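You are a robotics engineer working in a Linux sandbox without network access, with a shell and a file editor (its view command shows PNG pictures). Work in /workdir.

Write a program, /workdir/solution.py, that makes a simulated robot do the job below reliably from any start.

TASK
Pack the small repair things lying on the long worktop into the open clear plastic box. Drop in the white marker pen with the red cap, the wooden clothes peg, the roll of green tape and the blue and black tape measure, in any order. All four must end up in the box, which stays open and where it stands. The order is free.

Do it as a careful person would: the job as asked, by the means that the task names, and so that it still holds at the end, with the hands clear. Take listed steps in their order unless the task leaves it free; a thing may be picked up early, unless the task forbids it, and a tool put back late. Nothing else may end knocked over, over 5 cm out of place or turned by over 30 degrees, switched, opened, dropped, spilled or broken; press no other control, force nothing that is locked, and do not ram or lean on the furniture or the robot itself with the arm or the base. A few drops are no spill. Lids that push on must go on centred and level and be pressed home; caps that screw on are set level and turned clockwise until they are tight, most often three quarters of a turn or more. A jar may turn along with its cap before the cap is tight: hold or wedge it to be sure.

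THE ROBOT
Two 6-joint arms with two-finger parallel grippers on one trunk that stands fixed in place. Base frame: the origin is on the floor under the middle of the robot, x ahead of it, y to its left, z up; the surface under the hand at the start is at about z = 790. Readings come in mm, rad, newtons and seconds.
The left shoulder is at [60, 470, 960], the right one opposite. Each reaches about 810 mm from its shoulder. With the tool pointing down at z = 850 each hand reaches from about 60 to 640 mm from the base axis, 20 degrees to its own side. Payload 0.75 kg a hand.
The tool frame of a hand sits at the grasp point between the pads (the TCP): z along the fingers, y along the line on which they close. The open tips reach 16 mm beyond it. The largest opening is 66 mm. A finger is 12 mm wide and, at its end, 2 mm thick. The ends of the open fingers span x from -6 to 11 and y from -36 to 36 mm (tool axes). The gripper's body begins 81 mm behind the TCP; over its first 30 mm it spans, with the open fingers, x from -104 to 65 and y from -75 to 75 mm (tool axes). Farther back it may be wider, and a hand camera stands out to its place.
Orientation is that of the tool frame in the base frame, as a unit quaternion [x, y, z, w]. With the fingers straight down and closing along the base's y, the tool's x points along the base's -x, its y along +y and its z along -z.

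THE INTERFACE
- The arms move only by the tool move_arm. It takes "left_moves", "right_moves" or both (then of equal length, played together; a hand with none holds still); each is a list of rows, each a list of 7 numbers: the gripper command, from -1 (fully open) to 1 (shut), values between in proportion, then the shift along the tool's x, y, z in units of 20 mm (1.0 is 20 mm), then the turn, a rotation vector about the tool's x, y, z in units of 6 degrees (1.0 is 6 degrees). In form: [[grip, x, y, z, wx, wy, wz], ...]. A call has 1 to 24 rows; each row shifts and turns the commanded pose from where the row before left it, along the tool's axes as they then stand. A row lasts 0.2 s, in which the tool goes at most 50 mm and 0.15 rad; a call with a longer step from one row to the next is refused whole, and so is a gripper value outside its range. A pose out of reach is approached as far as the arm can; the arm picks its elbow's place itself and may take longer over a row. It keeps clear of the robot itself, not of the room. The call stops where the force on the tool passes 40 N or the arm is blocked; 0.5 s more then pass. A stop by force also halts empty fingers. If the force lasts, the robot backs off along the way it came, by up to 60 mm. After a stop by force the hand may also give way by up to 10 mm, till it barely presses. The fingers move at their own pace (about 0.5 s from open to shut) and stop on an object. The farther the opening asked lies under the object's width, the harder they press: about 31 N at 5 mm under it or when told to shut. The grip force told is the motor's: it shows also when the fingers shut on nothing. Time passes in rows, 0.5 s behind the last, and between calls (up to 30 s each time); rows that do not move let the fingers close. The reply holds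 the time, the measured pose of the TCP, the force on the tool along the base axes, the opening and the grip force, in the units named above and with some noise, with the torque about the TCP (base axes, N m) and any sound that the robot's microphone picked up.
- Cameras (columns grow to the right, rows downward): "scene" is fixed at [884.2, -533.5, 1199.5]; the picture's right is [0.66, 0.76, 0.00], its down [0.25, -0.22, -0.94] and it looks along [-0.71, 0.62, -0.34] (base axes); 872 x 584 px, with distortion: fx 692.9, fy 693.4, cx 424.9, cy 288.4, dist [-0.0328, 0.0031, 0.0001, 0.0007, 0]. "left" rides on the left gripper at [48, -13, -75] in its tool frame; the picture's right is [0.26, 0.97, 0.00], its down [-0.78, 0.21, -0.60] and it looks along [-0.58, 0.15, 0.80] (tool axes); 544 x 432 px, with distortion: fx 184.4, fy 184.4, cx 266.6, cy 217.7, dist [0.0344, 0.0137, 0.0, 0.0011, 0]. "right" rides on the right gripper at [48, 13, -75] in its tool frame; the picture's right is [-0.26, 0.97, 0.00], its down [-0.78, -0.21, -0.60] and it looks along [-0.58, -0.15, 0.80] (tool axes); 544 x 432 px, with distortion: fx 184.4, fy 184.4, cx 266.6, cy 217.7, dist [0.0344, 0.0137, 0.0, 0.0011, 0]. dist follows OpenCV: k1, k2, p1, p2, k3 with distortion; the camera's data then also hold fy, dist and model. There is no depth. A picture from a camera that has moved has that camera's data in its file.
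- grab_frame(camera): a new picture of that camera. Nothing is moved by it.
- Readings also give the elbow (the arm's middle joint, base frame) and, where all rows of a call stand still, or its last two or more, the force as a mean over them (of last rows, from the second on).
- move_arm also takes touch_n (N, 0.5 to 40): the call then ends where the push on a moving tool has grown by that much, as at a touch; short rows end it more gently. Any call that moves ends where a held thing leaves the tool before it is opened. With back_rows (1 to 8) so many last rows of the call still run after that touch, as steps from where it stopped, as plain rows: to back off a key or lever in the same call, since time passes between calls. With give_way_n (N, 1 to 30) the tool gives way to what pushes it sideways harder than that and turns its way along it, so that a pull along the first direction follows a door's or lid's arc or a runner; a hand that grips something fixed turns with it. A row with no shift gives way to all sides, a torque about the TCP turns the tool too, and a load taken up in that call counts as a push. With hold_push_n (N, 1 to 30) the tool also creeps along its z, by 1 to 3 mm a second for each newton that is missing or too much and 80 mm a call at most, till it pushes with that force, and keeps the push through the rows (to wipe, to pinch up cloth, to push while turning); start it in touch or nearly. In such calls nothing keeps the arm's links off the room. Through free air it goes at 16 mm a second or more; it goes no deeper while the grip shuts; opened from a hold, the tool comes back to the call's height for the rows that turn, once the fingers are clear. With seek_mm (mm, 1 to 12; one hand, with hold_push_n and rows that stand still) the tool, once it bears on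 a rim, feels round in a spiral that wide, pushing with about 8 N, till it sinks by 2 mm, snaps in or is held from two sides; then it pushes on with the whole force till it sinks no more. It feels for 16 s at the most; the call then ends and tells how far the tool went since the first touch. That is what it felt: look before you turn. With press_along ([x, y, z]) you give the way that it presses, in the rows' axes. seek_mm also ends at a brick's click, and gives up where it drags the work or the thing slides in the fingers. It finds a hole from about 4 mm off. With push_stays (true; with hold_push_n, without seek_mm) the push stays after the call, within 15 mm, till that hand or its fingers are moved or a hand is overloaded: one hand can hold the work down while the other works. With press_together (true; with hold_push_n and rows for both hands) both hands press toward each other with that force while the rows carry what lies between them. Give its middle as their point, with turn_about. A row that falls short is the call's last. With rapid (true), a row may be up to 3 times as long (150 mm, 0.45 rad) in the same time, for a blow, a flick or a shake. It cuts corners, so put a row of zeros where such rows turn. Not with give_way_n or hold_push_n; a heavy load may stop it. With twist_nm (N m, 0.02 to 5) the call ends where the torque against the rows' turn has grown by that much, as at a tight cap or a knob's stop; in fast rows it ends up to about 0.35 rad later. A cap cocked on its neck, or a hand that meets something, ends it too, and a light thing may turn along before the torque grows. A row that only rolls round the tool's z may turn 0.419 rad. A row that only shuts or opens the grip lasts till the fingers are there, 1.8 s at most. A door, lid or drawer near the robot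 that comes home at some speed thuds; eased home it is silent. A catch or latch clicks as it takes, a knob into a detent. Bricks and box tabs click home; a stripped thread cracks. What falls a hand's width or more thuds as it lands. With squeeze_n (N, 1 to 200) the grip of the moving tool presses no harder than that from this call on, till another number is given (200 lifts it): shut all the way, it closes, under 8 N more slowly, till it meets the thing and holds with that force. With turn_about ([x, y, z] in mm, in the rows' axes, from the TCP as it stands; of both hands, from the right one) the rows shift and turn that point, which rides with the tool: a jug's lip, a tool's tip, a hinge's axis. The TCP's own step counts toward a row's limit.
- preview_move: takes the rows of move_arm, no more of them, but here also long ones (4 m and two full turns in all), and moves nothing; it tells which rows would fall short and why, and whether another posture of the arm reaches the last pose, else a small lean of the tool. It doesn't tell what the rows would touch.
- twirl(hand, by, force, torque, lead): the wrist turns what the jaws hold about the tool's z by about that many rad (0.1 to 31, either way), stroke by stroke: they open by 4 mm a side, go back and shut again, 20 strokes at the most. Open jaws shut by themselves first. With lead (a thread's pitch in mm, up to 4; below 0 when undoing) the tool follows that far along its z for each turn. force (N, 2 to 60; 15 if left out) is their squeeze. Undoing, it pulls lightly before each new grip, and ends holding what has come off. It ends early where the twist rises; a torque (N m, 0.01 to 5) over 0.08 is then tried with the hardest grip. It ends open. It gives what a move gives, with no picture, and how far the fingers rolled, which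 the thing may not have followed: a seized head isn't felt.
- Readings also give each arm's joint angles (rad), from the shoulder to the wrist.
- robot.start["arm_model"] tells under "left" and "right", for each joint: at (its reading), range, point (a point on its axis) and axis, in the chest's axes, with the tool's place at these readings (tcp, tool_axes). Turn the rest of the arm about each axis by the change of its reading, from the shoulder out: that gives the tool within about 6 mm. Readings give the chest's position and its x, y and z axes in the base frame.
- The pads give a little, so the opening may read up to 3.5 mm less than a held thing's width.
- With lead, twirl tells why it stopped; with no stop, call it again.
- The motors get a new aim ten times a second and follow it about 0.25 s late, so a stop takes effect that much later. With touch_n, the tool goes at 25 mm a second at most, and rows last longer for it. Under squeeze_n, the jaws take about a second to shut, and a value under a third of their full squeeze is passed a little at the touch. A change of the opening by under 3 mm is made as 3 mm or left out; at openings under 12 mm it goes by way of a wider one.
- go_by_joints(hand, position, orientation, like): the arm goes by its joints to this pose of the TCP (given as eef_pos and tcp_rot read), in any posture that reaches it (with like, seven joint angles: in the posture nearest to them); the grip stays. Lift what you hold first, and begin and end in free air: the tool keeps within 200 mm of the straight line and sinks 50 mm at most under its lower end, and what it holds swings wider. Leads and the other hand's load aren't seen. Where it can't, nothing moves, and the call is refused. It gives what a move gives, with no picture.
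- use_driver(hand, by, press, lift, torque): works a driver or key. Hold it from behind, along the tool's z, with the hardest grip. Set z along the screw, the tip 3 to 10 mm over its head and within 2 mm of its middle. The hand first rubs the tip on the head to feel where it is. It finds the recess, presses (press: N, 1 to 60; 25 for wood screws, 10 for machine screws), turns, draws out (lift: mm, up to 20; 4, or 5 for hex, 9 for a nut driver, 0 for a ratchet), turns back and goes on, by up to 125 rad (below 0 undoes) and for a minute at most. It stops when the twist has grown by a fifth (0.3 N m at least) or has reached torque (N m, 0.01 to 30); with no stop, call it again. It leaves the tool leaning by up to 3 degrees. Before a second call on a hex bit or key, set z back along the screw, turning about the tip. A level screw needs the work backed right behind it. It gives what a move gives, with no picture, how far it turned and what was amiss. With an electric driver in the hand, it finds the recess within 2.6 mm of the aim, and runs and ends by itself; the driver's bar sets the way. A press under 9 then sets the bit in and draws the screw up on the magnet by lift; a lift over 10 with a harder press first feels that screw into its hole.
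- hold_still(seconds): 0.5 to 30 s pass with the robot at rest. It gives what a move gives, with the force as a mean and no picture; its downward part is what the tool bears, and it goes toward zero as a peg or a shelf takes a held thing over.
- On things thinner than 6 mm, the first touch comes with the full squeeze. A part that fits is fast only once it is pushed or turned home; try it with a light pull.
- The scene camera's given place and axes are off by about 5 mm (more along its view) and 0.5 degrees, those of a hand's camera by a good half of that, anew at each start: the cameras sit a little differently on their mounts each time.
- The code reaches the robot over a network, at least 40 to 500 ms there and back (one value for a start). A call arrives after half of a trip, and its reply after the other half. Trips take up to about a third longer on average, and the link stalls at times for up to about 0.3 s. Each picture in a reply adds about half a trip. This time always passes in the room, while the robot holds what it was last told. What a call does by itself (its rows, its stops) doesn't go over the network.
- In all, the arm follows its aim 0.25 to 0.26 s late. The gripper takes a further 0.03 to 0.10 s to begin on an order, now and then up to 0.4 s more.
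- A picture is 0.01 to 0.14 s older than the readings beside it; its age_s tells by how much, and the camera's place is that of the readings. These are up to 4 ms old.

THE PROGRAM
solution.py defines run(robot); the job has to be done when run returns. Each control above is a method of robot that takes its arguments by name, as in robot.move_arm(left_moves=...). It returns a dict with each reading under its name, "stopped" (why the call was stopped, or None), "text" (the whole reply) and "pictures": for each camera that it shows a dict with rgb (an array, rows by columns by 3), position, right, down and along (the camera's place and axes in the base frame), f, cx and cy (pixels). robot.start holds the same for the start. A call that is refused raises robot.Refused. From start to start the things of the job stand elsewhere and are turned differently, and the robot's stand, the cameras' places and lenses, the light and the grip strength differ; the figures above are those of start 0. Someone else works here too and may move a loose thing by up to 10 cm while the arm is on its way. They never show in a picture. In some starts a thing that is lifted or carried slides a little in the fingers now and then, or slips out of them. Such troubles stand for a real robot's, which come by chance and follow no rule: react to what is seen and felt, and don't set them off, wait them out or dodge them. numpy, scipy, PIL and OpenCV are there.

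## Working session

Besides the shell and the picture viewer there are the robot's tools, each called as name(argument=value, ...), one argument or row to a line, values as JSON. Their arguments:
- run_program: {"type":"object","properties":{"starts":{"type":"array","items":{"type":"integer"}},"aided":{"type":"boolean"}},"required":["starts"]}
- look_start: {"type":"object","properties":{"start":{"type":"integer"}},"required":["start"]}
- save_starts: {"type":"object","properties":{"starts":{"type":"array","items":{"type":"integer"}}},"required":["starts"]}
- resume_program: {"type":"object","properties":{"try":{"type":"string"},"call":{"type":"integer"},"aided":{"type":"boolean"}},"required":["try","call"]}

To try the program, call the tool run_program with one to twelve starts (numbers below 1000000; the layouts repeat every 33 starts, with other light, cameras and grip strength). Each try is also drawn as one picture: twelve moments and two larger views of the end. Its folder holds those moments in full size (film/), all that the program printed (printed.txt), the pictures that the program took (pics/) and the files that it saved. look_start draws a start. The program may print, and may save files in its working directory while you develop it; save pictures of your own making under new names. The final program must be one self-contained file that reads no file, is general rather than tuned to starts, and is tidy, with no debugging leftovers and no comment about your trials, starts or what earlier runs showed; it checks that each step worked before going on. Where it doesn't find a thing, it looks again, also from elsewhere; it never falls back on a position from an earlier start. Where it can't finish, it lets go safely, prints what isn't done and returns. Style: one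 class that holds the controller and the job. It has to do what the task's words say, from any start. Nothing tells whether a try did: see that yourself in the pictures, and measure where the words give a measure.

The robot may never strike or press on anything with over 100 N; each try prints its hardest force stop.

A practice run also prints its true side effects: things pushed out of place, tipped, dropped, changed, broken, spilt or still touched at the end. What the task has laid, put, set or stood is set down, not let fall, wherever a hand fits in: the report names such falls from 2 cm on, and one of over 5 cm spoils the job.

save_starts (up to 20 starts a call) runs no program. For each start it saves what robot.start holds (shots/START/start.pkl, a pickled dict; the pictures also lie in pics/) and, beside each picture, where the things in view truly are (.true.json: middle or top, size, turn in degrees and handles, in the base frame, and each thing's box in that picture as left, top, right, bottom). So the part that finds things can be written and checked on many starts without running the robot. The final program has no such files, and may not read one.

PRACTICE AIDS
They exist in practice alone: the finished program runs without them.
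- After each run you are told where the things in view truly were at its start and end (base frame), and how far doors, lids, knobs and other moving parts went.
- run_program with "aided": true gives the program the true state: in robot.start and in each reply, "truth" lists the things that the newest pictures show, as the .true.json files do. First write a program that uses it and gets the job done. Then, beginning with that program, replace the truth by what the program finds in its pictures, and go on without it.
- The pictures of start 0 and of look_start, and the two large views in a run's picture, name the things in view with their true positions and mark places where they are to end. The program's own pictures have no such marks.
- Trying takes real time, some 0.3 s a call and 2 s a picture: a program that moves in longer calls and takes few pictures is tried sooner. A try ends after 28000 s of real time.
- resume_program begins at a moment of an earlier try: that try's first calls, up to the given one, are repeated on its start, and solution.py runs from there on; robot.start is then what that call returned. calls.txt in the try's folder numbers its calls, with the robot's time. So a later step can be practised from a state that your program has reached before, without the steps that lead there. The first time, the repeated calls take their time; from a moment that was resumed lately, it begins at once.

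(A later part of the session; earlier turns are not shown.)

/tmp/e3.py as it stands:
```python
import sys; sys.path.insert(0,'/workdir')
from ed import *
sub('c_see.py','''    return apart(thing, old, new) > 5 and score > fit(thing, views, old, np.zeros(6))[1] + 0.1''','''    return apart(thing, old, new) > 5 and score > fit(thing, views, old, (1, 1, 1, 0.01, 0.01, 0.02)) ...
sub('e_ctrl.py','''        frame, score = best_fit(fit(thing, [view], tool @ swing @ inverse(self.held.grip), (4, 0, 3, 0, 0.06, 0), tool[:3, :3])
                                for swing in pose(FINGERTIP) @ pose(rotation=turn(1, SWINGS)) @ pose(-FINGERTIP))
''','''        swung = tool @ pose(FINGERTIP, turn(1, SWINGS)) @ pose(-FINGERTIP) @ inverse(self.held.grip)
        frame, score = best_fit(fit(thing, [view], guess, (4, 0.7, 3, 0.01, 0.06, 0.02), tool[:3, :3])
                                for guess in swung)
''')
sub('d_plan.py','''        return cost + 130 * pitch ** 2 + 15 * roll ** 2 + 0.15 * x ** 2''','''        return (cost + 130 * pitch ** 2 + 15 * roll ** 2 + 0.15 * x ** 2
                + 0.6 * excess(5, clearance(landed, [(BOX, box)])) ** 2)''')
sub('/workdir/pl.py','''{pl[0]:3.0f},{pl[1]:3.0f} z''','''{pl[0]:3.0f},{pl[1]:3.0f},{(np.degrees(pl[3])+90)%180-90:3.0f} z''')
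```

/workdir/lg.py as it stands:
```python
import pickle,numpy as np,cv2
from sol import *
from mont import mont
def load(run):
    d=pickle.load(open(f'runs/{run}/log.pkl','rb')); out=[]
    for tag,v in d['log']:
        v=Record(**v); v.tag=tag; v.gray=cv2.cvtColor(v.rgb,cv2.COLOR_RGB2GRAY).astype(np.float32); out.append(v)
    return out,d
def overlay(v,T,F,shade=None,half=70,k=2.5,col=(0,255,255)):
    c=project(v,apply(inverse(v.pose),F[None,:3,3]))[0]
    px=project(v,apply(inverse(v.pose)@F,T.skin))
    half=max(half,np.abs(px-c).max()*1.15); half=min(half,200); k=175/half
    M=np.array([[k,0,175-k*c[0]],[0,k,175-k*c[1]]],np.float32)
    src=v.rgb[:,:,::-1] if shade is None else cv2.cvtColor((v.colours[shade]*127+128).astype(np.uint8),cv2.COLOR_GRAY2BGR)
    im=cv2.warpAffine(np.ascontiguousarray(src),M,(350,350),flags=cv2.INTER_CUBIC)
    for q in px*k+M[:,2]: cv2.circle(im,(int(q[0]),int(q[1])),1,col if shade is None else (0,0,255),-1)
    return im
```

```bash
cd /workdir; ls runs/023_start1010 runs/023_start1010/film; ls runs/023_start1010/pics | tail -5; head -c 600 runs/023_start1010/calls.txt; cat e3.py; df -h /workdir | tail -1; du -sh runs
```

```text
runs/023_start1010:
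calls.txt
film
film.png
pics
printed.txt
solution.py

runs/023_start1010/film:
00_0s.png
01_18s.png
02_35s.png
03_66s.png
04_92s.png
05_118s.png
06_140s.png
07_181s.png
08_216s.png
09_270s.png
10_322s.png
11_383s.png
263_left.png
268_right.json
268_right.png
271_right.json
271_right.png
1 2.2 s move_arm
2 3.5 s hold_still
3 6.2 s move_arm
4 7.5 s hold_still
5 7.7 s grab_frame
6 9.4 s move_arm
7 10.6 s hold_still
8 10.9 s grab_frame
9 12.9 s move_arm
10 14.2 s hold_still
11 14.4 s grab_frame
12 17.1 s move_arm
13 18.3 s hold_still
14 18.6 s grab_frame
15 20.6 s move_arm
16 21.9 s hold_still
17 22.1 s grab_frame
18 23.9 s move_arm
19 25.1 s hold_still
20 25.4 s grab_frame
21 29.2 s move_arm
22 30.4 s hold_still
23 31.9 s move_arm
24 33.2 s hold_still
25 33.4 s grab_frame
26 35.5 s move_arm
27 36.8 s hold_still
28 37.0 s grab_frame
29 39.6 s move_arm
30 40.9 s hold_still
31 41.2from lg import *
import sys
ims=[]
for run in sys.argv[1:]:
    vs,d=load(run)
    for v in (vs[-1],vs[-3]):
        F=d['poses']['box']
        c=project(v,apply(inverse(v.pose),raised(F,40)[None,:3,3]))[0]; k=2.0
        M=np.array([[k,0,200-k*c[0]],[0,k,200-k*c[1]]],np.float32)
        im=cv2.warpAffine(np.ascontiguousarray(v.rgb[:,:,::-1]),M,(400,400),flags=cv2.INTER_CUBIC)
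        cv2.putText(im,run,(5,20),0,0.6,(0,0,255),2); ims.append(im)
cv2.imwrite('v/a.png',mont(ims,4))
/dev/vda        252G  7.5G   74G  10% /
5.8G	runs
```

```bash
cd /workdir; cat > endv.py <<'E'
import sys,glob,cv2,numpy as np,os
ims=[]
for d in sorted(glob.glob('runs/'+sys.argv[1])):
    ps=sorted(glob.glob(d+'/pics/*.png'),key=lambda p:int(os.path.basename(p).split('_')[0]))
    for p in (ps[-1],ps[-3]):
        im=cv2.imread(p)[60:330,130:400]; im=cv2.resize(im,(400,400),interpolation=cv2.INTER_CUBIC)
        cv2.putText(im,d.split('_')[-1],(5,20),0,0.6,(0,0,255),2); ims.append(im)
while len(ims)%4: ims.append(0*ims[0])
cv2.imwrite('v/a.png',np.vstack([np.hstack(ims[i:i+4]) for i in range(0,len(ims),4)]))
E
python3 endv.py "023*"
```

```text
(no output)
```

View /workdir/v/a.png

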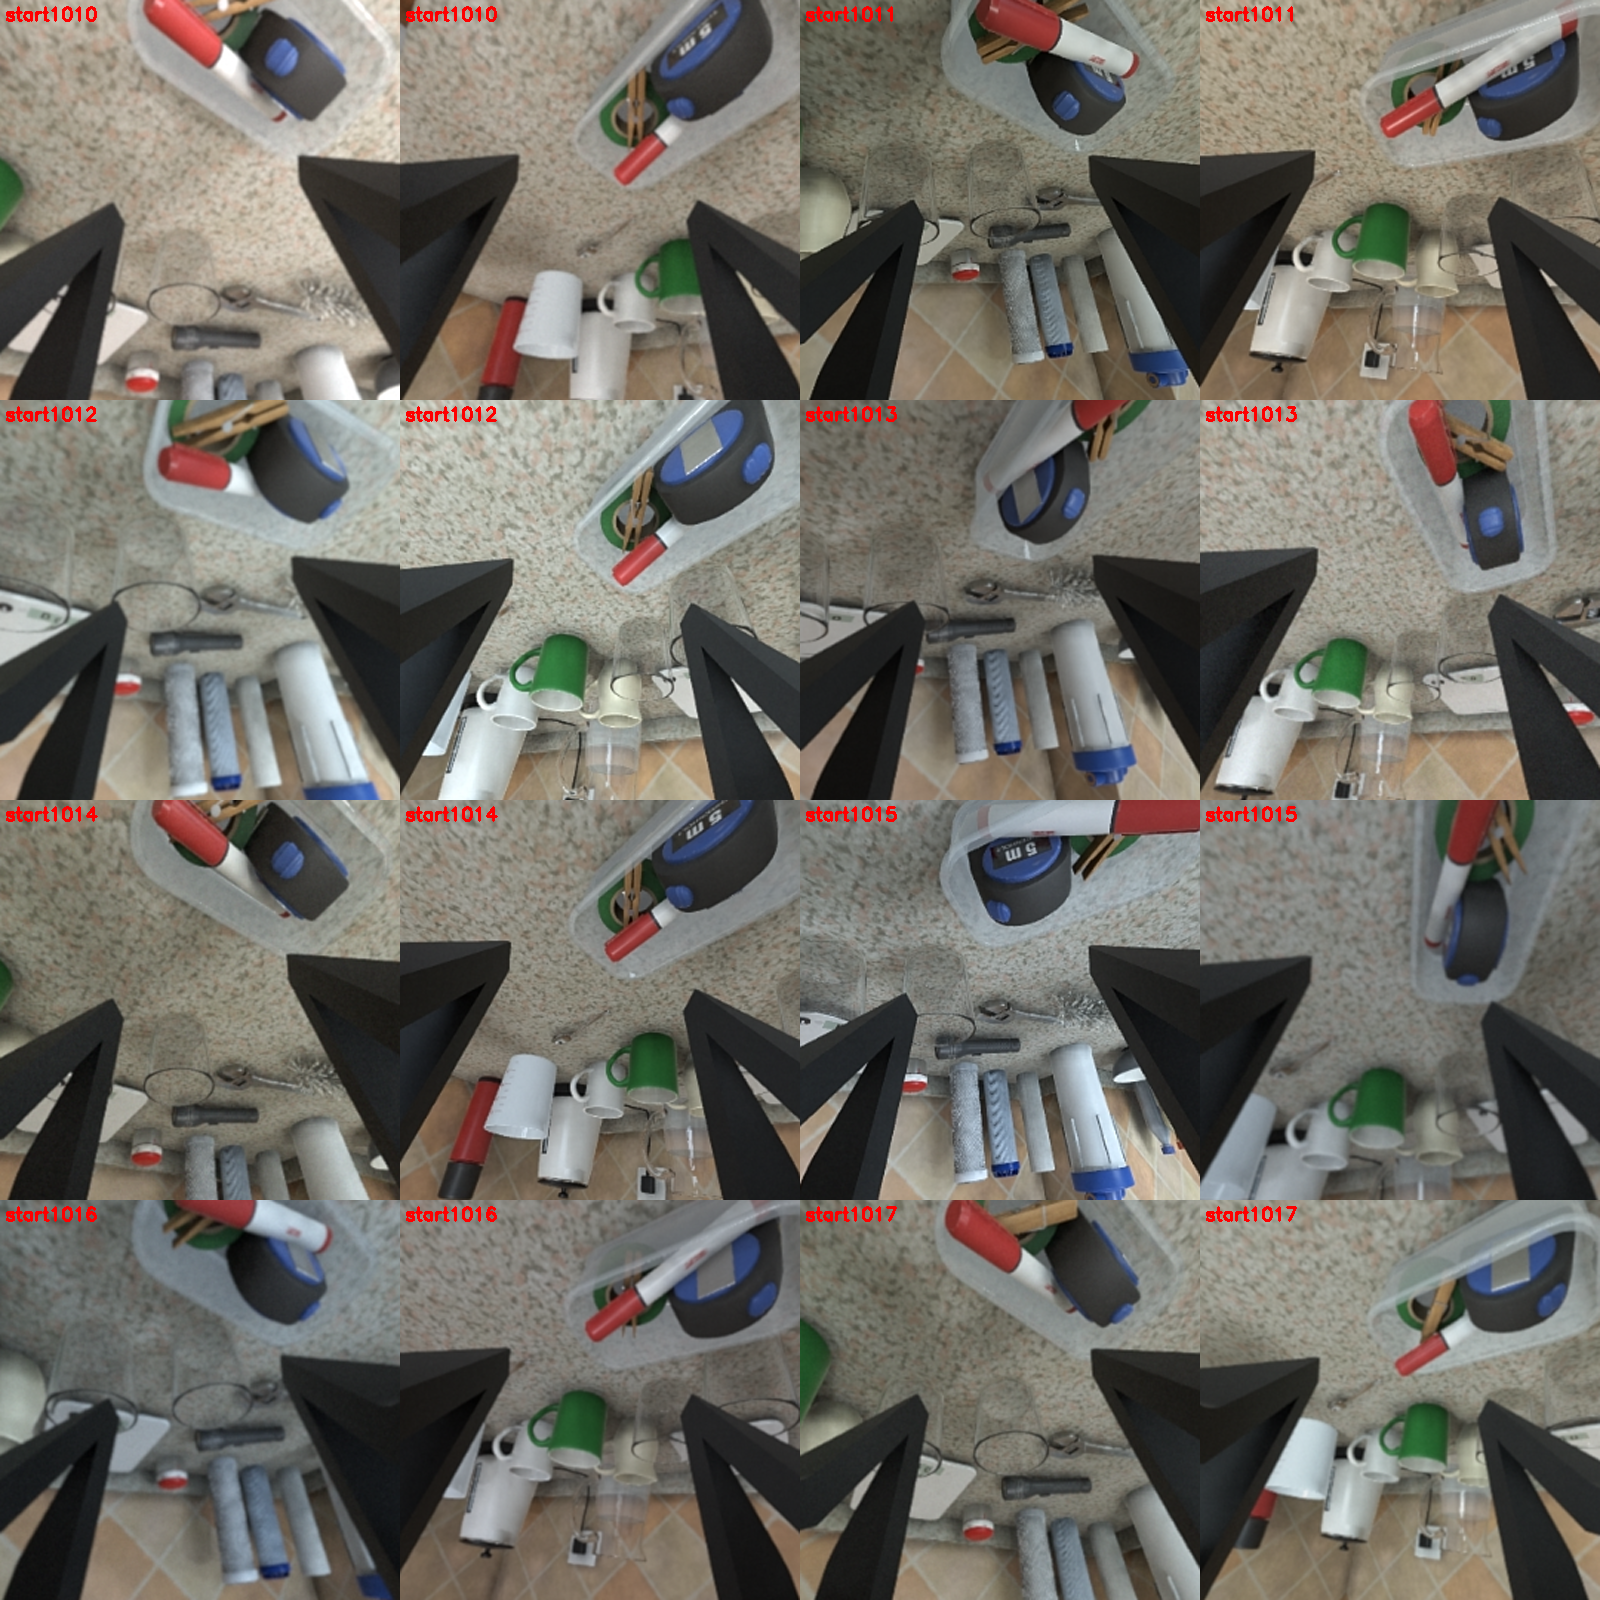

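run_program(
  starts=[1018,1019,1020,1021,1022,1027,1028,1029],
  aided=false,
)

```text
start 1018: the program ran to its end; ended at 430 s after 279 calls; force stops 0; side effects: none; picture: runs/024_start1018/film.png
truly, at the start (base frame, mm): marker pen middle [476.0, 271.0, 799.0], turned -139.0 degrees; food box middle [433.0, -102.0, 820.0], turned 173.0 degrees; clothes peg middle [475.0, 159.0, 795.0], turned 68.0 degrees; insulating tape middle [523.0, -237.0, 799.0], turned -49.0 degrees; tape measure middle [347.0, 81.0, 823.0], turned -63.0 degrees; teaspoon middle [625.0, -280.0, 797.0], turned -85.0 degrees; tumbler middle [700.0, 20.0, 836.0], turned -90.0 degrees; mug middle [720.0, -220.0, 837.0], turned -130.0 degrees
truly, at the end (base frame, mm): marker pen middle [443.0, -89.0, 826.0], turned -16.0 degrees; food box middle [433.0, -102.0, 820.0], turned 173.0 degrees; clothes peg middle [465.0, -104.0, 818.0], turned -138.0 degrees; insulating tape middle [470.0, -107.0, 803.0], turned -35.0 degrees; tape measure middle [401.0, -101.0, 827.0], turned 163.0 degrees; teaspoon middle [625.0, -280.0, 797.0], turned -85.0 degrees; bottle brush middle [645.0, 350.0, 822.0], turned -86.0 degrees; measuring jug middle [685.0, -495.0, 862.0], turned -90.0 degrees
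truly, parts that move: top drawer slides from 0 (shut) to 400 (open) mm: 0 at the start, 0 to 0 on the way, 0 at the end; filter cupboard door turns from 0 (shut) to 88 (open) degrees: 0 at the start, 0 to 0 on the way, 0 at the end
All four things are in the box.

start 1019: the program ran to its end; ended at 372 s after 239 calls; force stops 0; side effects: none; picture: runs/024_start1019/film.png
truly, at the start (base frame, mm): marker pen middle [290.0, 243.0, 799.0], turned -1.0 degrees; food box middle [446.0, -52.0, 820.0], turned -107.0 degrees; clothes peg middle [336.0, 97.0, 795.0], turned 47.0 degrees; insulating tape middle [329.0, -221.0, 799.0], turned -130.0 degrees; tape measure middle [306.0, -134.0, 823.0], turned -15.0 degrees; tumbler middle [600.0, 20.0, 836.0], turned -90.0 degrees; adjustable spanner middle [630.0, 220.0, 798.0], turned -78.0 degrees; bottle brush middle [545.0, 350.0, 822.0], turned -86.0 degrees; tumbler middle [650.0, -80.0, 836.0], turned -90.0 degrees; teaspoon middle [525.0, -280.0, 797.0], turned -85.0 degrees
truly, at the end (base frame, mm): marker pen middle [458.0, -64.0, 823.0], turned -113.0 degrees; food box middle [446.0, -53.0, 820.0], turned -107.0 degrees; clothes peg middle [431.0, -86.0, 818.0], turned 114.0 degrees; insulating tape middle [433.0, -89.0, 803.0], turned 141.0 degrees; tape measure middle [451.0, -23.0, 827.0], turned 66.0 degrees; bottle brush middle [545.0, 350.0, 822.0], turned -86.0 degrees; teaspoon middle [525.0, -280.0, 797.0], turned -85.0 degrees; measuring jug middle [585.0, -495.0, 862.0], turned -90.0 degrees; flask cup middle [600.0, -670.0, 1022.0], turned -90.0 degrees; mug middle [620.0, -220.0, 837.0], turned -130.0 degrees; mug middle [660.0, -350.0, 837.0], turned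 -160.0 degrees; vacuum flask middle [600.0, -670.0, 916.0], turned -90.0 degrees
truly, parts that move: top drawer slides from 0 (shut) to 400 (open) mm: 0 at the start, 0 to 0 on the way, 0 at the end; kettle lid turns from 0 (shut) to 82 (open) degrees: -0 at the start, -0 to -0 on the way, -0 at the end; filter cupboard door turns from 0 (shut) to 88 (open) degrees: 0 at the start, 0 to 0 on the way, 0 at the end
All four things are in the box.

start 1020: the program ran to its end; ended at 364 s after 247 calls; force stops 0; side effects: none; picture: runs/024_start1020/film.png
truly, at the start (base frame, mm): marker pen middle [339.0, 214.0, 799.0], turned 80.0 degrees; food box middle [485.0, -14.0, 820.0], turned -81.0 degrees; clothes peg middle [417.0, 137.0, 795.0], turned -24.0 degrees; insulating tape middle [376.0, -284.0, 799.0], turned 151.0 degrees; tape measure middle [383.0, -12.0, 823.0], turned 84.0 degrees; teaspoon middle [575.0, -280.0, 797.0], turned -85.0 degrees; mug middle [670.0, -220.0, 837.0], turned -130.0 degrees
truly, at the end (base frame, mm): marker pen middle [502.0, -18.0, 823.0], turned -84.0 degrees; food box middle [484.0, -14.0, 820.0], turned -81.0 degrees; clothes peg middle [483.0, -49.0, 818.0], turned -40.0 degrees; insulating tape middle [489.0, -52.0, 803.0], turned 127.0 degrees; tape measure middle [475.0, 15.0, 827.0], turned 96.0 degrees; teaspoon middle [575.0, -280.0, 797.0], turned -85.0 degrees; bottle brush middle [595.0, 350.0, 822.0], turned -86.0 degrees; measuring jug middle [635.0, -495.0, 862.0], turned -90.0 degrees
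truly, parts that move: top drawer slides from 0 (shut) to 400 (open) mm: 0 at the start, 0 to 0 on the way, 0 at the end; kitchen scale tare button slides from 0 (shut) to 2 (open) mm: -0 at the start, -0 to -0 on the way, -0 at the end
All four things are in the box.

start 1021: the program ran to its end; ended at 564 s after 347 calls; force stops 0; side effects: none; picture: runs/024_start1021/film.png
truly, at the start (base frame, mm): marker pen middle [373.0, 139.0, 799.0], turned -50.0 degrees; food box middle [554.0, -45.0, 820.0], turned 160.0 degrees; clothes peg middle [494.0, 254.0, 795.0], turned -71.0 degrees; insulating tape middle [498.0, -296.0, 799.0], turned 121.0 degrees; tape measure middle [349.0, -125.0, 823.0], turned 76.0 degrees; bottle brush middle [645.0, 300.0, 822.0], turned -86.0 degrees
truly, at the end (base frame, mm): marker pen middle [552.0, -65.0, 823.0], turned -14.0 degrees; food box middle [551.0, -48.0, 820.0], turned 158.0 degrees; clothes peg middle [586.0, -60.0, 818.0], turned -75.0 degrees; insulating tape middle [587.0, -62.0, 803.0], turned 161.0 degrees; tape measure middle [523.0, -32.0, 827.0], turned -13.0 degrees; teaspoon middle [625.0, -330.0, 797.0], turned -85.0 degrees; bottle brush middle [645.0, 300.0, 822.0], turned -86.0 degrees
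truly, parts that move: top drawer slides from 0 (shut) to 400 (open) mm: 0 at the start, 0 to 0 on the way, 0 at the end; kitchen scale tare button slides from 0 (shut) to 2 (open) mm: -0 at the start, -0 to -0 on the way, -0 at the end; middle drawer slides from 0 (shut) to 400 (open) mm: 0 at the start, 0 to 0 on the way, 0 at the end; filter cupboard door turns from 0 (shut) to 88 (open) degrees: 0 at the start, 0 to 0 on the way, 0 at the end
All four things are in the box.

start 1022: the program ran to its end; ended at 365 s after 246 calls; force stops 0; side effects: none; picture: runs/024_start1022/film.png
truly, at the start (base frame, mm): marker pen middle [347.0, 273.0, 799.0], turned 62.0 degrees; food box middle [467.0, 16.0, 820.0], turned -111.0 degrees; clothes peg middle [540.0, 170.0, 795.0], turned -23.0 degrees; insulating tape middle [428.0, -202.0, 799.0], turned -75.0 degrees; tape measure middle [311.0, 129.0, 823.0], turned -105.0 degrees; teaspoon middle [575.0, -230.0, 797.0], turned -85.0 degrees; tumbler middle [650.0, 70.0, 836.0], turned -90.0 degrees; mug middle [670.0, -170.0, 837.0], turned -130.0 degrees; tumbler middle [700.0, -30.0, 836.0], turned -90.0 degrees
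truly, at the end (base frame, mm): marker pen middle [478.0, 5.0, 823.0], turned -115.0 degrees; food box middle [466.0, 17.0, 820.0], turned -110.0 degrees; clothes peg middle [453.0, -10.0, 818.0], turned -58.0 degrees; insulating tape middle [454.0, -18.0, 803.0], turned -99.0 degrees; tape measure middle [472.0, 47.0, 827.0], turned 64.0 degrees; bottle brush middle [595.0, 400.0, 822.0], turned -86.0 degrees; measuring jug middle [635.0, -445.0, 862.0], turned -90.0 degrees; teaspoon middle [575.0, -230.0, 797.0], turned -85.0 degrees; flask cup middle [650.0, -620.0, 1022.0], turned -90.0 degrees
truly, parts that move: top drawer slides from 0 (shut) to 400 (open) mm: 0 at the start, 0 to 0 on the way, 0 at the end; kettle lid turns from 0 (shut) to 82 (open) degrees: -0 at the start, -0 to -0 on the way, -0 at the end; kitchen scale tare button slides from 0 (shut) to 2 (open) mm: -0 at the start, -0 to -0 on the way, -0 at the end; filter cupboard door turns from 0 (shut) to 88 (open) degrees: 0 at the start, 0 to 0 on the way, 0 at the end; middle drawer slides from 0 (shut) to 400 (open) mm: 0 at the start, 0 to 0 on the way, 0 at the end
All four things are in the box.

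start 1027: the program ran to its end; ended at 539 s after 305 calls; force stops 0; side effects: none; picture: runs/024_start1027/film.png
truly, at the start (base frame, mm): marker pen middle [318.0, 189.0, 799.0], turned -124.0 degrees; food box middle [495.0, -31.0, 820.0], turned -28.0 degrees; clothes peg middle [473.0, 163.0, 795.0], turned -19.0 degrees; insulating tape middle [389.0, -292.0, 799.0], turned 139.0 degrees; tape measure middle [326.0, 16.0, 823.0], turned -134.0 degrees; teaspoon middle [575.0, -280.0, 797.0], turned -85.0 degrees; mug middle [670.0, -220.0, 837.0], turned -130.0 degrees; tumbler middle [650.0, 20.0, 836.0], turned -90.0 degrees; tumbler middle [700.0, -80.0, 836.0], turned -90.0 degrees
truly, at the end (base frame, mm): marker pen middle [498.0, -64.0, 834.0], turned -13.0 degrees; food box middle [490.0, -40.0, 820.0], turned -20.0 degrees; clothes peg middle [531.0, -50.0, 819.0], turned 114.0 degrees; insulating tape middle [526.0, -54.0, 803.0], turned -138.0 degrees; tape measure middle [463.0, -30.0, 827.0], turned 167.0 degrees; teaspoon middle [575.0, -280.0, 797.0], turned -85.0 degrees; bottle brush middle [595.0, 350.0, 822.0], turned -86.0 degrees; measuring jug middle [635.0, -495.0, 862.0], turned -90.0 degrees
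truly, parts that move: top drawer slides from 0 (shut) to 400 (open) mm: 0 at the start, 0 to 0 on the way, 0 at the end; kitchen scale tare button slides from 0 (shut) to 2 (open) mm: -0 at the start, -0 to -0 on the way, -0 at the end; filter cupboard door turns from 0 (shut) to 88 (open) degrees: 0 at the start, 0 to 0 on the way, 0 at the end; middle drawer slides from 0 (shut) to 400 (open) mm: 0 at the start, 0 to 0 on the way, 0 at the end
All four things are in the box.

start 1028: the program ran to its end; ended at 541 s after 286 calls; force stops 0; side effects: none; picture: runs/024_start1028/film.png
truly, at the start (base frame, mm): marker pen middle [344.0, 229.0, 799.0], turned -24.0 degrees; food box middle [475.0, 73.0, 820.0], turned 88.0 degrees; clothes peg middle [486.0, 212.0, 795.0], turned 129.0 degrees; insulating tape middle [429.0, -227.0, 799.0], turned -11.0 degrees; tape measure middle [361.0, -21.0, 823.0], turned -167.0 degrees; teaspoon middle [575.0, -230.0, 797.0], turned -85.0 degrees
truly, at the end (base frame, mm): marker pen middle [491.0, 79.0, 824.0], turned 94.0 degrees; food box middle [474.0, 73.0, 820.0], turned 88.0 degrees; clothes peg middle [473.0, 104.0, 818.0], turned -148.0 degrees; insulating tape middle [474.0, 111.0, 803.0], turned -53.0 degrees; tape measure middle [468.0, 43.0, 827.0], turned 94.0 degrees; measuring jug middle [635.0, -445.0, 862.0], turned -90.0 degrees; bottle brush middle [595.0, 400.0, 822.0], turned -86.0 degrees; teaspoon middle [575.0, -230.0, 797.0], turned -85.0 degrees; flask cup middle [650.0, -620.0, 1022.0], turned -90.0 degrees; vacuum flask middle [650.0, -620.0, 916.0], turned -90.0 degrees
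truly, parts that move: top drawer slides from 0 (shut) to 400 (open) mm: 0 at the start, 0 to 0 on the way, 0 at the end; kettle lid turns from 0 (shut) to 82 (open) degrees: -0 at the start, -0 to -0 on the way, -0 at the end; kitchen scale tare button slides from 0 (shut) to 2 (open) mm: -0 at the start, -0 to -0 on the way, -0 at the end; filter cupboard door turns from 0 (shut) to 88 (open) degrees: 0 at the start, 0 to 0 on the way, 0 at the end
All four things are in the box.

start 1029: the program ran to its end; ended at 428 s after 298 calls; force stops 0; side effects: none; picture: runs/024_start1029/film.png
truly, at the start (base frame, mm): marker pen middle [321.0, 150.0, 799.0], turned 19.0 degrees; food box middle [496.0, -63.0, 820.0], turned 152.0 degrees; clothes peg middle [417.0, 259.0, 795.0], turned -24.0 degrees; insulating tape middle [497.0, -225.0, 799.0], turned 174.0 degrees; tape measure middle [332.0, -6.0, 823.0], turned -77.0 degrees; bottle brush middle [595.0, 300.0, 822.0], turned -86.0 degrees; tumbler middle [650.0, -30.0, 836.0], turned -90.0 degrees; adjustable spanner middle [680.0, 170.0, 798.0], turned -78.0 degrees; top drawer middle [489.0, 228.0, 627.0], slid to 0.0 (shut 0.0, open 400.0)
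truly, at the end (base frame, mm): marker pen middle [509.0, -54.0, 824.0], turned -36.0 degrees; food box middle [496.0, -63.0, 820.0], turned 152.0 degrees; clothes peg middle [521.0, -76.0, 818.0], turned 26.0 degrees; insulating tape middle [527.0, -82.0, 803.0], turned -120.0 degrees; tape measure middle [466.0, -51.0, 827.0], turned -36.0 degrees; teaspoon middle [575.0, -330.0, 797.0], turned -85.0 degrees; bottle brush middle [595.0, 300.0, 822.0], turned -86.0 degrees; measuring jug middle [635.0, -545.0, 862.0], turned -90.0 degrees
truly, parts that move: top drawer slides from 0 (shut) to 400 (open) mm: 0 at the start, 0 to 0 on the way, 0 at the end; kitchen scale tare button slides from 0 (shut) to 2 (open) mm: -0 at the start, -0 to -0 on the way, -0 at the end; middle drawer slides from 0 (shut) to 400 (open) mm: 0 at the start, 0 to 0 on the way, 0 at the end
All four things are in the box.
```

```bash
cd /workdir; cmp solution.py final_v1.py && echo same; python3 endv.py "024*"; cat runs/024*/printed.txt
```

```text
same
All four things are in the box.
All four things are in the box.
All four things are in the box.
All four things are in the box.
All four things are in the box.
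All four things are in the box.
All four things are in the box.
All four things are in the box.
```

View /workdir/v/a.png

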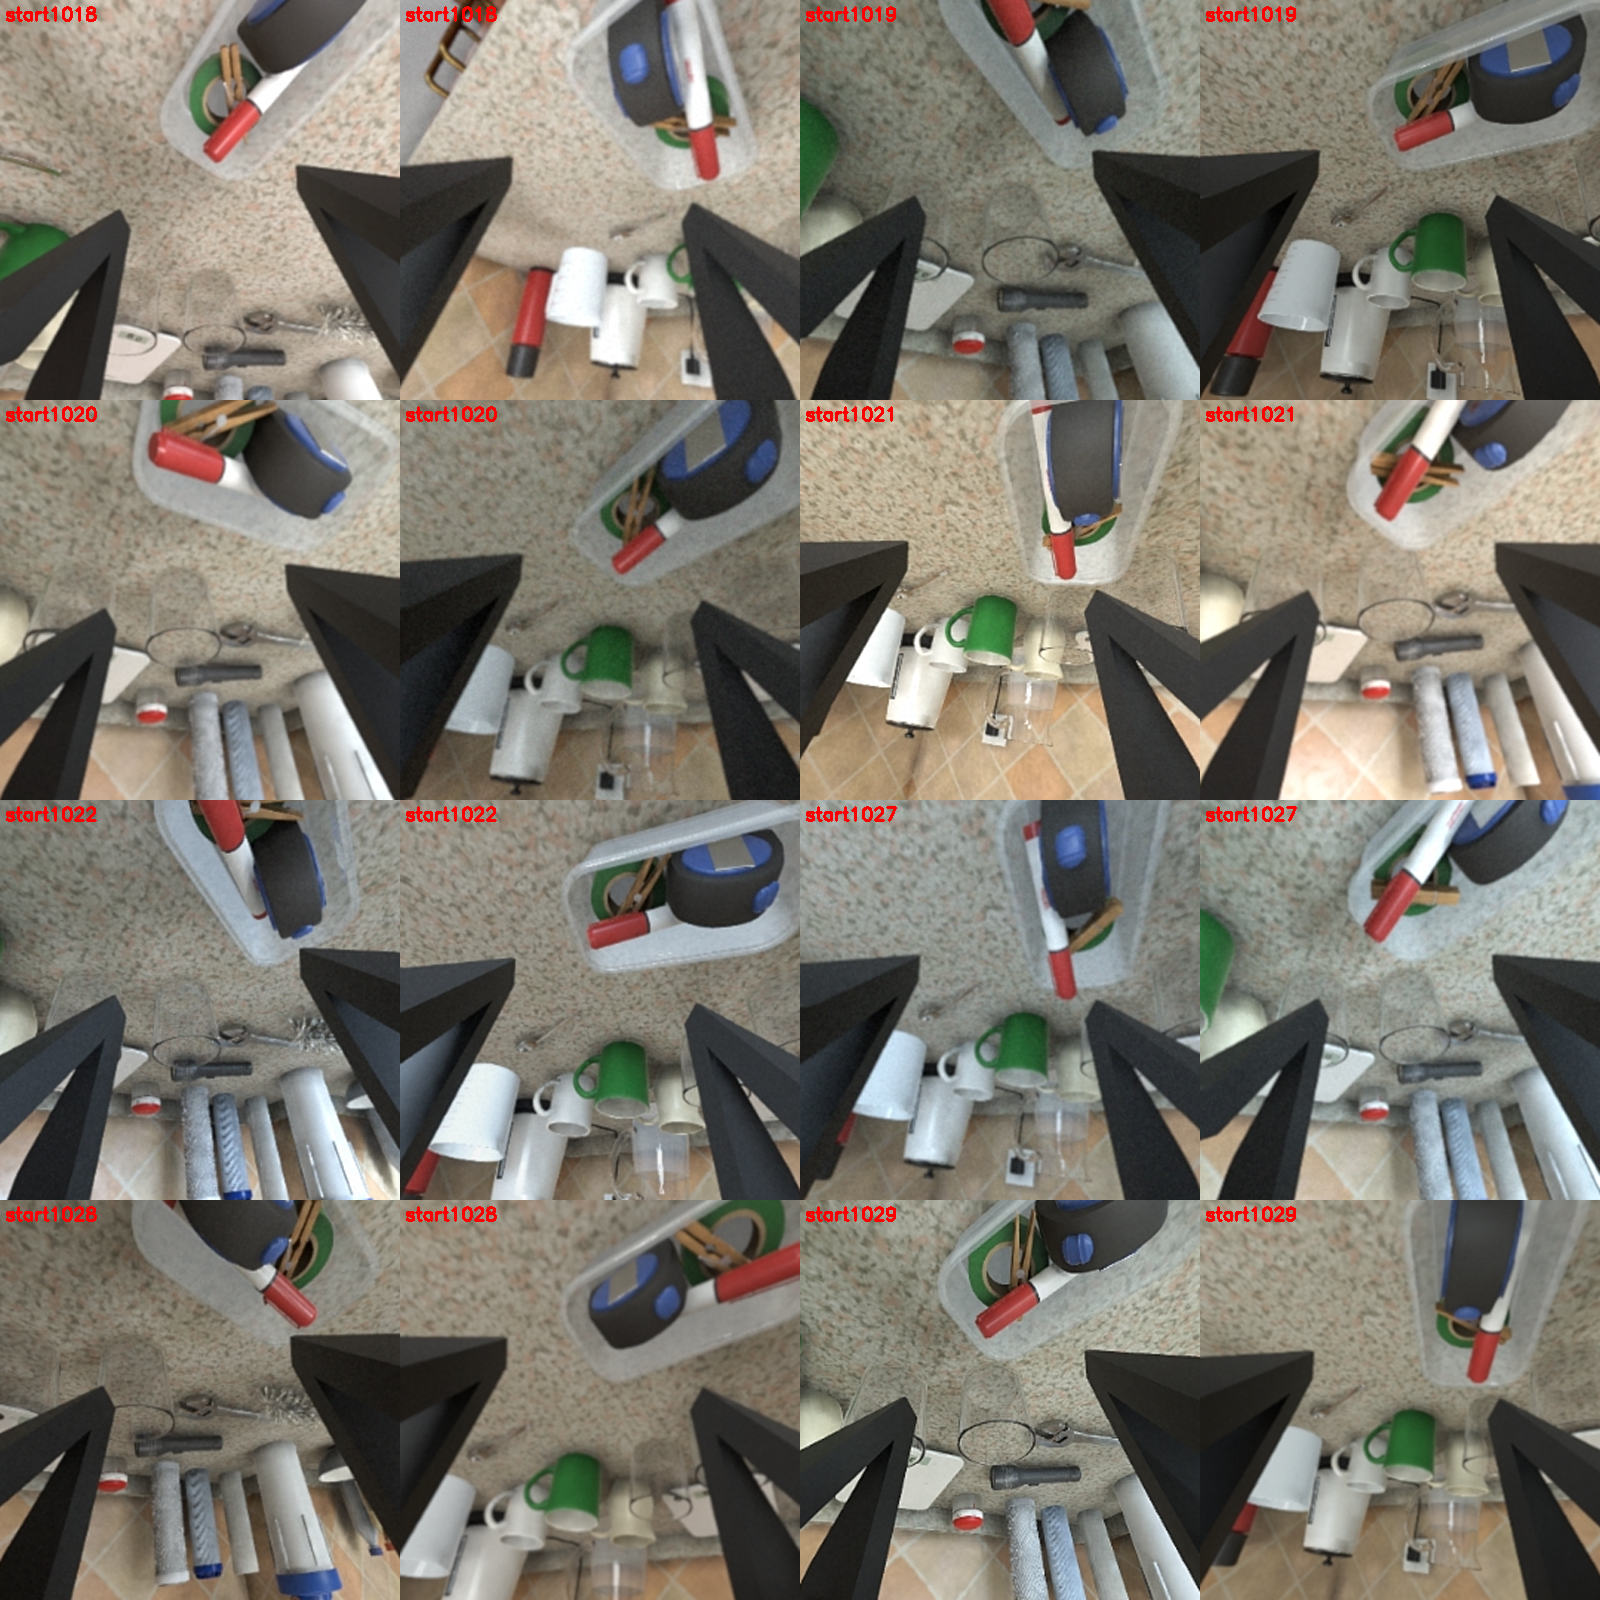

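run_program(
  starts=[1023,1024,1025,1026,1030,1031,1032,1033],
  aided=false,
)

```text
start 1023: the program ran to its end; ended at 413 s after 248 calls; force stops 0; side effects: none; picture: runs/025_start1023/film.png
truly, at the start (base frame, mm): marker pen middle [385.0, 296.0, 799.0], turned 156.0 degrees; food box middle [499.0, 17.0, 820.0], turned 5.0 degrees; clothes peg middle [473.0, 126.0, 795.0], turned 45.0 degrees; insulating tape middle [409.0, -220.0, 799.0], turned 147.0 degrees; tape measure middle [362.0, -58.0, 823.0], turned 29.0 degrees; bottle brush middle [595.0, 350.0, 822.0], turned -86.0 degrees; adjustable spanner middle [680.0, 220.0, 798.0], turned -78.0 degrees; tumbler middle [650.0, 20.0, 836.0], turned -90.0 degrees; top drawer middle [489.0, 278.0, 627.0], slid to 0.0 (shut 0.0, open 400.0)
truly, at the end (base frame, mm): marker pen middle [486.0, 34.0, 826.0], turned -168.0 degrees; food box middle [496.0, 16.0, 820.0], turned 5.0 degrees; clothes peg middle [462.0, 15.0, 818.0], turned -48.0 degrees; insulating tape middle [458.0, 14.0, 803.0], turned -112.0 degrees; tape measure middle [527.0, 15.0, 827.0], turned 9.0 degrees; teaspoon middle [575.0, -280.0, 797.0], turned -85.0 degrees; bottle brush middle [595.0, 350.0, 822.0], turned -86.0 degrees; measuring jug middle [635.0, -495.0, 862.0], turned -90.0 degrees
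truly, parts that move: top drawer slides from 0 (shut) to 400 (open) mm: 0 at the start, 0 to 0 on the way, 0 at the end; kitchen scale tare button slides from 0 (shut) to 2 (open) mm: -0 at the start, -0 to -0 on the way, -0 at the end; filter cupboard door turns from 0 (shut) to 88 (open) degrees: 0 at the start, 0 to 0 on the way, 0 at the end; middle drawer slides from 0 (shut) to 400 (open) mm: 0 at the start, 0 to 0 on the way, 0 at the end
All four things are in the box.

start 1024: the program ran to its end; ended at 405 s after 250 calls; force stops 0; side effects: none; picture: runs/025_start1024/film.png
truly, at the start (base frame, mm): marker pen middle [344.0, 192.0, 799.0], turned -118.0 degrees; food box middle [481.0, 59.0, 820.0], turned 93.0 degrees; clothes peg middle [488.0, 284.0, 795.0], turned -116.0 degrees; insulating tape middle [334.0, -137.0, 799.0], turned 169.0 degrees; tape measure middle [297.0, 90.0, 823.0], turned -6.0 degrees; teaspoon middle [575.0, -230.0, 797.0], turned -85.0 degrees; tumbler middle [650.0, 70.0, 836.0], turned -90.0 degrees; mug middle [670.0, -170.0, 837.0], turned -130.0 degrees; tumbler middle [700.0, -30.0, 836.0], turned -90.0 degrees
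truly, at the end (base frame, mm): marker pen middle [498.0, 68.0, 824.0], turned 99.0 degrees; food box middle [480.0, 60.0, 820.0], turned 93.0 degrees; clothes peg middle [479.0, 91.0, 818.0], turned -146.0 degrees; insulating tape middle [478.0, 99.0, 803.0], turned -11.0 degrees; tape measure middle [477.0, 32.0, 827.0], turned -82.0 degrees; bottle brush middle [595.0, 400.0, 822.0], turned -86.0 degrees; measuring jug middle [635.0, -445.0, 862.0], turned -90.0 degrees; teaspoon middle [575.0, -230.0, 797.0], turned -85.0 degrees; flask cup middle [650.0, -620.0, 1022.0], turned -90.0 degrees
truly, parts that move: top drawer slides from 0 (shut) to 400 (open) mm: 0 at the start, 0 to 0 on the way, 0 at the end; kettle lid turns from 0 (shut) to 82 (open) degrees: -0 at the start, -0 to -0 on the way, -0 at the end; kitchen scale tare button slides from 0 (shut) to 2 (open) mm: -0 at the start, -0 to -0 on the way, -0 at the end; filter cupboard door turns from 0 (shut) to 88 (open) degrees: 0 at the start, 0 to 0 on the way, 0 at the end
All four things are in the box.

start 1025: the program ran to its end; ended at 503 s after 304 calls; force stops 0; side effects: none; picture: runs/025_start1025/film.png
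truly, at the start (base frame, mm): marker pen middle [326.0, 208.0, 799.0], turned -164.0 degrees; food box middle [451.0, 74.0, 820.0], turned 94.0 degrees; clothes peg middle [525.0, 118.0, 795.0], turned -86.0 degrees; insulating tape middle [308.0, -217.0, 799.0], turned -7.0 degrees; tape measure middle [251.0, -29.0, 823.0], turned -146.0 degrees; tumbler middle [600.0, 70.0, 836.0], turned -90.0 degrees; adjustable spanner middle [630.0, 270.0, 798.0], turned -78.0 degrees; teaspoon middle [525.0, -230.0, 797.0], turned -85.0 degrees; bottle brush middle [545.0, 400.0, 822.0], turned -86.0 degrees; tumbler middle [650.0, -30.0, 836.0], turned -90.0 degrees; mug middle [620.0, -170.0, 837.0], turned -130.0 degrees
truly, at the end (base frame, mm): marker pen middle [434.0, 63.0, 823.0], turned -82.0 degrees; food box middle [452.0, 71.0, 820.0], turned 94.0 degrees; clothes peg middle [459.0, 31.0, 818.0], turned -128.0 degrees; insulating tape middle [456.0, 32.0, 804.0], turned 43.0 degrees; tape measure middle [455.0, 99.0, 827.0], turned -83.0 degrees; bottle brush middle [545.0, 400.0, 822.0], turned -86.0 degrees; measuring jug middle [585.0, -445.0, 862.0], turned -90.0 degrees; teaspoon middle [525.0, -230.0, 797.0], turned -85.0 degrees; flask cup middle [600.0, -620.0, 1022.0], turned -90.0 degrees; vacuum flask middle [600.0, -620.0, 916.0], turned -90.0 degrees; mug middle [660.0, -300.0, 837.0], turned -160.0 degrees; adjustable spanner middle [630.0, 270.0, 798.0], turned -78.0 degrees
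truly, parts that move: top drawer slides from 0 (shut) to 400 (open) mm: 0 at the start, 0 to 0 on the way, 0 at the end; kitchen scale tare button slides from 0 (shut) to 2 (open) mm: -0 at the start, -0 to -0 on the way, -0 at the end; kettle lid turns from 0 (shut) to 82 (open) degrees: -0 at the start, -0 to -0 on the way, -0 at the end; kettle switch turns from 0 (shut) to 14 (open) degrees: 0 at the start, 0 to 0 on the way, 0 at the end
Looking again: the tape measure slipped out of the fingers.
All four things are in the box.

start 1026: the program ran to its end; ended at 540 s after 319 calls; force stops 0; side effects: none; picture: runs/025_start1026/film.png
truly, at the start (base frame, mm): marker pen middle [360.0, 262.0, 799.0], turned -5.0 degrees; food box middle [493.0, 32.0, 820.0], turned 14.0 degrees; clothes peg middle [503.0, 242.0, 795.0], turned -56.0 degrees; insulating tape middle [364.0, -133.0, 799.0], turned 161.0 degrees; tape measure middle [327.0, 64.0, 823.0], turned 157.0 degrees; tumbler middle [650.0, 20.0, 836.0], turned -90.0 degrees; tumbler middle [700.0, -80.0, 836.0], turned -90.0 degrees; mug middle [670.0, -220.0, 837.0], turned -130.0 degrees; teaspoon middle [575.0, -280.0, 797.0], turned -85.0 degrees
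truly, at the end (base frame, mm): marker pen middle [484.0, 15.0, 831.0], turned -171.0 degrees; food box middle [493.0, 36.0, 820.0], turned 14.0 degrees; clothes peg middle [456.0, 34.0, 818.0], turned -124.0 degrees; insulating tape middle [456.0, 29.0, 803.0], turned 123.0 degrees; tape measure middle [522.0, 49.0, 827.0], turned -175.0 degrees; bottle brush middle [595.0, 350.0, 822.0], turned -86.0 degrees; teaspoon middle [575.0, -280.0, 797.0], turned -85.0 degrees; measuring jug middle [635.0, -495.0, 862.0], turned -90.0 degrees
truly, parts that move: top drawer slides from 0 (shut) to 400 (open) mm: 0 at the start, 0 to 0 on the way, 0 at the end; kitchen scale tare button slides from 0 (shut) to 2 (open) mm: -0 at the start, -0 to -0 on the way, -0 at the end; filter cupboard door turns from 0 (shut) to 88 (open) degrees: 0 at the start, 0 to 0 on the way, 0 at the end
Looking again: the fingers didn't get down to the roll of tape.
All four things are in the box.

start 1030: the program ran to its end; ended at 376 s after 245 calls; force stops 0; side effects: none; picture: runs/025_start1030/film.png
truly, at the start (base frame, mm): marker pen middle [385.0, 163.0, 799.0], turned 151.0 degrees; food box middle [509.0, 15.0, 820.0], turned -164.0 degrees; clothes peg middle [517.0, 209.0, 795.0], turned 68.0 degrees; insulating tape middle [442.0, -217.0, 799.0], turned -140.0 degrees; tape measure middle [340.0, 49.0, 823.0], turned 113.0 degrees; bottle brush middle [595.0, 300.0, 822.0], turned -86.0 degrees
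truly, at the end (base frame, mm): marker pen middle [497.0, -6.0, 831.0], turned -170.0 degrees; food box middle [508.0, 16.0, 820.0], turned -165.0 degrees; clothes peg middle [477.0, 4.0, 819.0], turned -113.0 degrees; insulating tape middle [472.0, 8.0, 803.0], turned 170.0 degrees; tape measure middle [537.0, 28.0, 827.0], turned -174.0 degrees; teaspoon middle [575.0, -330.0, 797.0], turned -85.0 degrees; bottle brush middle [595.0, 300.0, 822.0], turned -86.0 degrees; measuring jug middle [635.0, -545.0, 862.0], turned -90.0 degrees
truly, parts that move: top drawer slides from 0 (shut) to 400 (open) mm: 0 at the start, 0 to 0 on the way, 0 at the end; kitchen scale tare button slides from 0 (shut) to 2 (open) mm: -0 at the start, -0 to -0 on the way, -0 at the end; filter cupboard door turns from 0 (shut) to 88 (open) degrees: 0 at the start, 0 to 0 on the way, 0 at the end
All four things are in the box.

start 1031: the program ran to its end; ended at 560 s after 340 calls; force stops 0; side effects: none; picture: runs/025_start1031/film.png
truly, at the start (base frame, mm): marker pen middle [437.0, 131.0, 799.0], turned -30.0 degrees; food box middle [478.0, -102.0, 820.0], turned 162.0 degrees; clothes peg middle [512.0, 230.0, 795.0], turned -67.0 degrees; insulating tape middle [413.0, -294.0, 799.0], turned -162.0 degrees; tape measure middle [324.0, 108.0, 823.0], turned -60.0 degrees; tumbler middle [650.0, 20.0, 836.0], turned -90.0 degrees; teaspoon middle [575.0, -280.0, 797.0], turned -85.0 degrees; mug middle [670.0, -220.0, 837.0], turned -130.0 degrees; tumbler middle [700.0, -80.0, 836.0], turned -90.0 degrees; bottle brush middle [595.0, 350.0, 822.0], turned -86.0 degrees; adjustable spanner middle [680.0, 220.0, 798.0], turned -78.0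 degrees
truly, at the end (base frame, mm): marker pen middle [491.0, -88.0, 824.0], turned -23.0 degrees; food box middle [478.0, -102.0, 820.0], turned 162.0 degrees; clothes peg middle [507.0, -113.0, 818.0], turned 38.0 degrees; insulating tape middle [513.0, -115.0, 803.0], turned -103.0 degrees; tape measure middle [447.0, -95.0, 827.0], turned 157.0 degrees; bottle brush middle [595.0, 350.0, 822.0], turned -86.0 degrees; teaspoon middle [575.0, -280.0, 797.0], turned -85.0 degrees; measuring jug middle [635.0, -495.0, 862.0], turned -90.0 degrees
truly, parts that move: top drawer slides from 0 (shut) to 400 (open) mm: 0 at the start, 0 to 0 on the way, 0 at the end; kitchen scale tare button slides from 0 (shut) to 2 (open) mm: -0 at the start, -0 to -0 on the way, -0 at the end; filter cupboard door turns from 0 (shut) to 88 (open) degrees: 0 at the start, 0 to 0 on the way, 0 at the end
All four things are in the box.

start 1032: the program ran to its end; ended at 372 s after 238 calls; force stops 0; side effects: none; picture: runs/025_start1032/film.png
truly, at the start (base frame, mm): marker pen middle [406.0, 175.0, 799.0], turned -65.0 degrees; food box middle [459.0, -16.0, 820.0], turned -165.0 degrees; clothes peg middle [487.0, 236.0, 795.0], turned 42.0 degrees; insulating tape middle [443.0, -262.0, 799.0], turned -134.0 degrees; tape measure middle [314.0, -28.0, 823.0], turned -99.0 degrees; teaspoon middle [575.0, -280.0, 797.0], turned -85.0 degrees; mug middle [670.0, -220.0, 837.0], turned -130.0 degrees; tumbler middle [650.0, 20.0, 836.0], turned -90.0 degrees; tumbler middle [700.0, -80.0, 836.0], turned -90.0 degrees
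truly, at the end (base frame, mm): marker pen middle [443.0, -5.0, 824.0], turned -153.0 degrees; food box middle [455.0, -16.0, 820.0], turned -165.0 degrees; clothes peg middle [425.0, -25.0, 818.0], turned -45.0 degrees; insulating tape middle [419.0, -26.0, 803.0], turned 101.0 degrees; tape measure middle [487.0, -12.0, 827.0], turned -153.0 degrees; bottle brush middle [595.0, 350.0, 822.0], turned -86.0 degrees; teaspoon middle [575.0, -280.0, 797.0], turned -85.0 degrees; measuring jug middle [635.0, -495.0, 862.0], turned -90.0 degrees
truly, parts that move: top drawer slides from 0 (shut) to 400 (open) mm: 0 at the start, 0 to 0 on the way, 0 at the end; kitchen scale tare button slides from 0 (shut) to 2 (open) mm: -0 at the start, -0 to -0 on the way, -0 at the end
All four things are in the box.

start 1033: the program ran to its end; ended at 410 s after 239 calls; force stops 0; side effects: none; picture: runs/025_start1033/film.png
truly, at the start (base frame, mm): marker pen middle [329.0, 163.0, 799.0], turned -72.0 degrees; food box middle [436.0, -39.0, 820.0], turned 107.0 degrees; clothes peg middle [561.0, 64.0, 795.0], turned 27.0 degrees; insulating tape middle [416.0, -230.0, 799.0], turned -152.0 degrees; tape measure middle [394.0, 125.0, 823.0], turned -80.0 degrees; tumbler middle [650.0, 20.0, 836.0], turned -90.0 degrees; teaspoon middle [575.0, -280.0, 797.0], turned -85.0 degrees; mug middle [670.0, -220.0, 837.0], turned -130.0 degrees; tumbler middle [700.0, -80.0, 836.0], turned -90.0 degrees
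truly, at the end (base frame, mm): marker pen middle [453.0, -42.0, 823.0], turned -78.0 degrees; food box middle [436.0, -39.0, 820.0], turned 107.0 degrees; clothes peg middle [441.0, -78.0, 818.0], turned -32.0 degrees; insulating tape middle [446.0, -76.0, 803.0], turned -163.0 degrees; tape measure middle [423.0, -12.0, 827.0], turned -78.0 degrees; bottle brush middle [595.0, 350.0, 822.0], turned -86.0 degrees; teaspoon middle [575.0, -280.0, 797.0], turned -85.0 degrees; measuring jug middle [635.0, -495.0, 862.0], turned -90.0 degrees
truly, parts that move: top drawer slides from 0 (shut) to 400 (open) mm: 0 at the start, 0 to 0 on the way, 0 at the end; kitchen scale tare button slides from 0 (shut) to 2 (open) mm: -0 at the start, -0 to -0 on the way, -0 at the end; filter cupboard door turns from 0 (shut) to 88 (open) degrees: 0 at the start, 0 to 0 on the way, 0 at the end; middle drawer slides from 0 (shut) to 400 (open) mm: 0 at the start, 0 to 0 on the way, 0 at the end
All four things are in the box.
```

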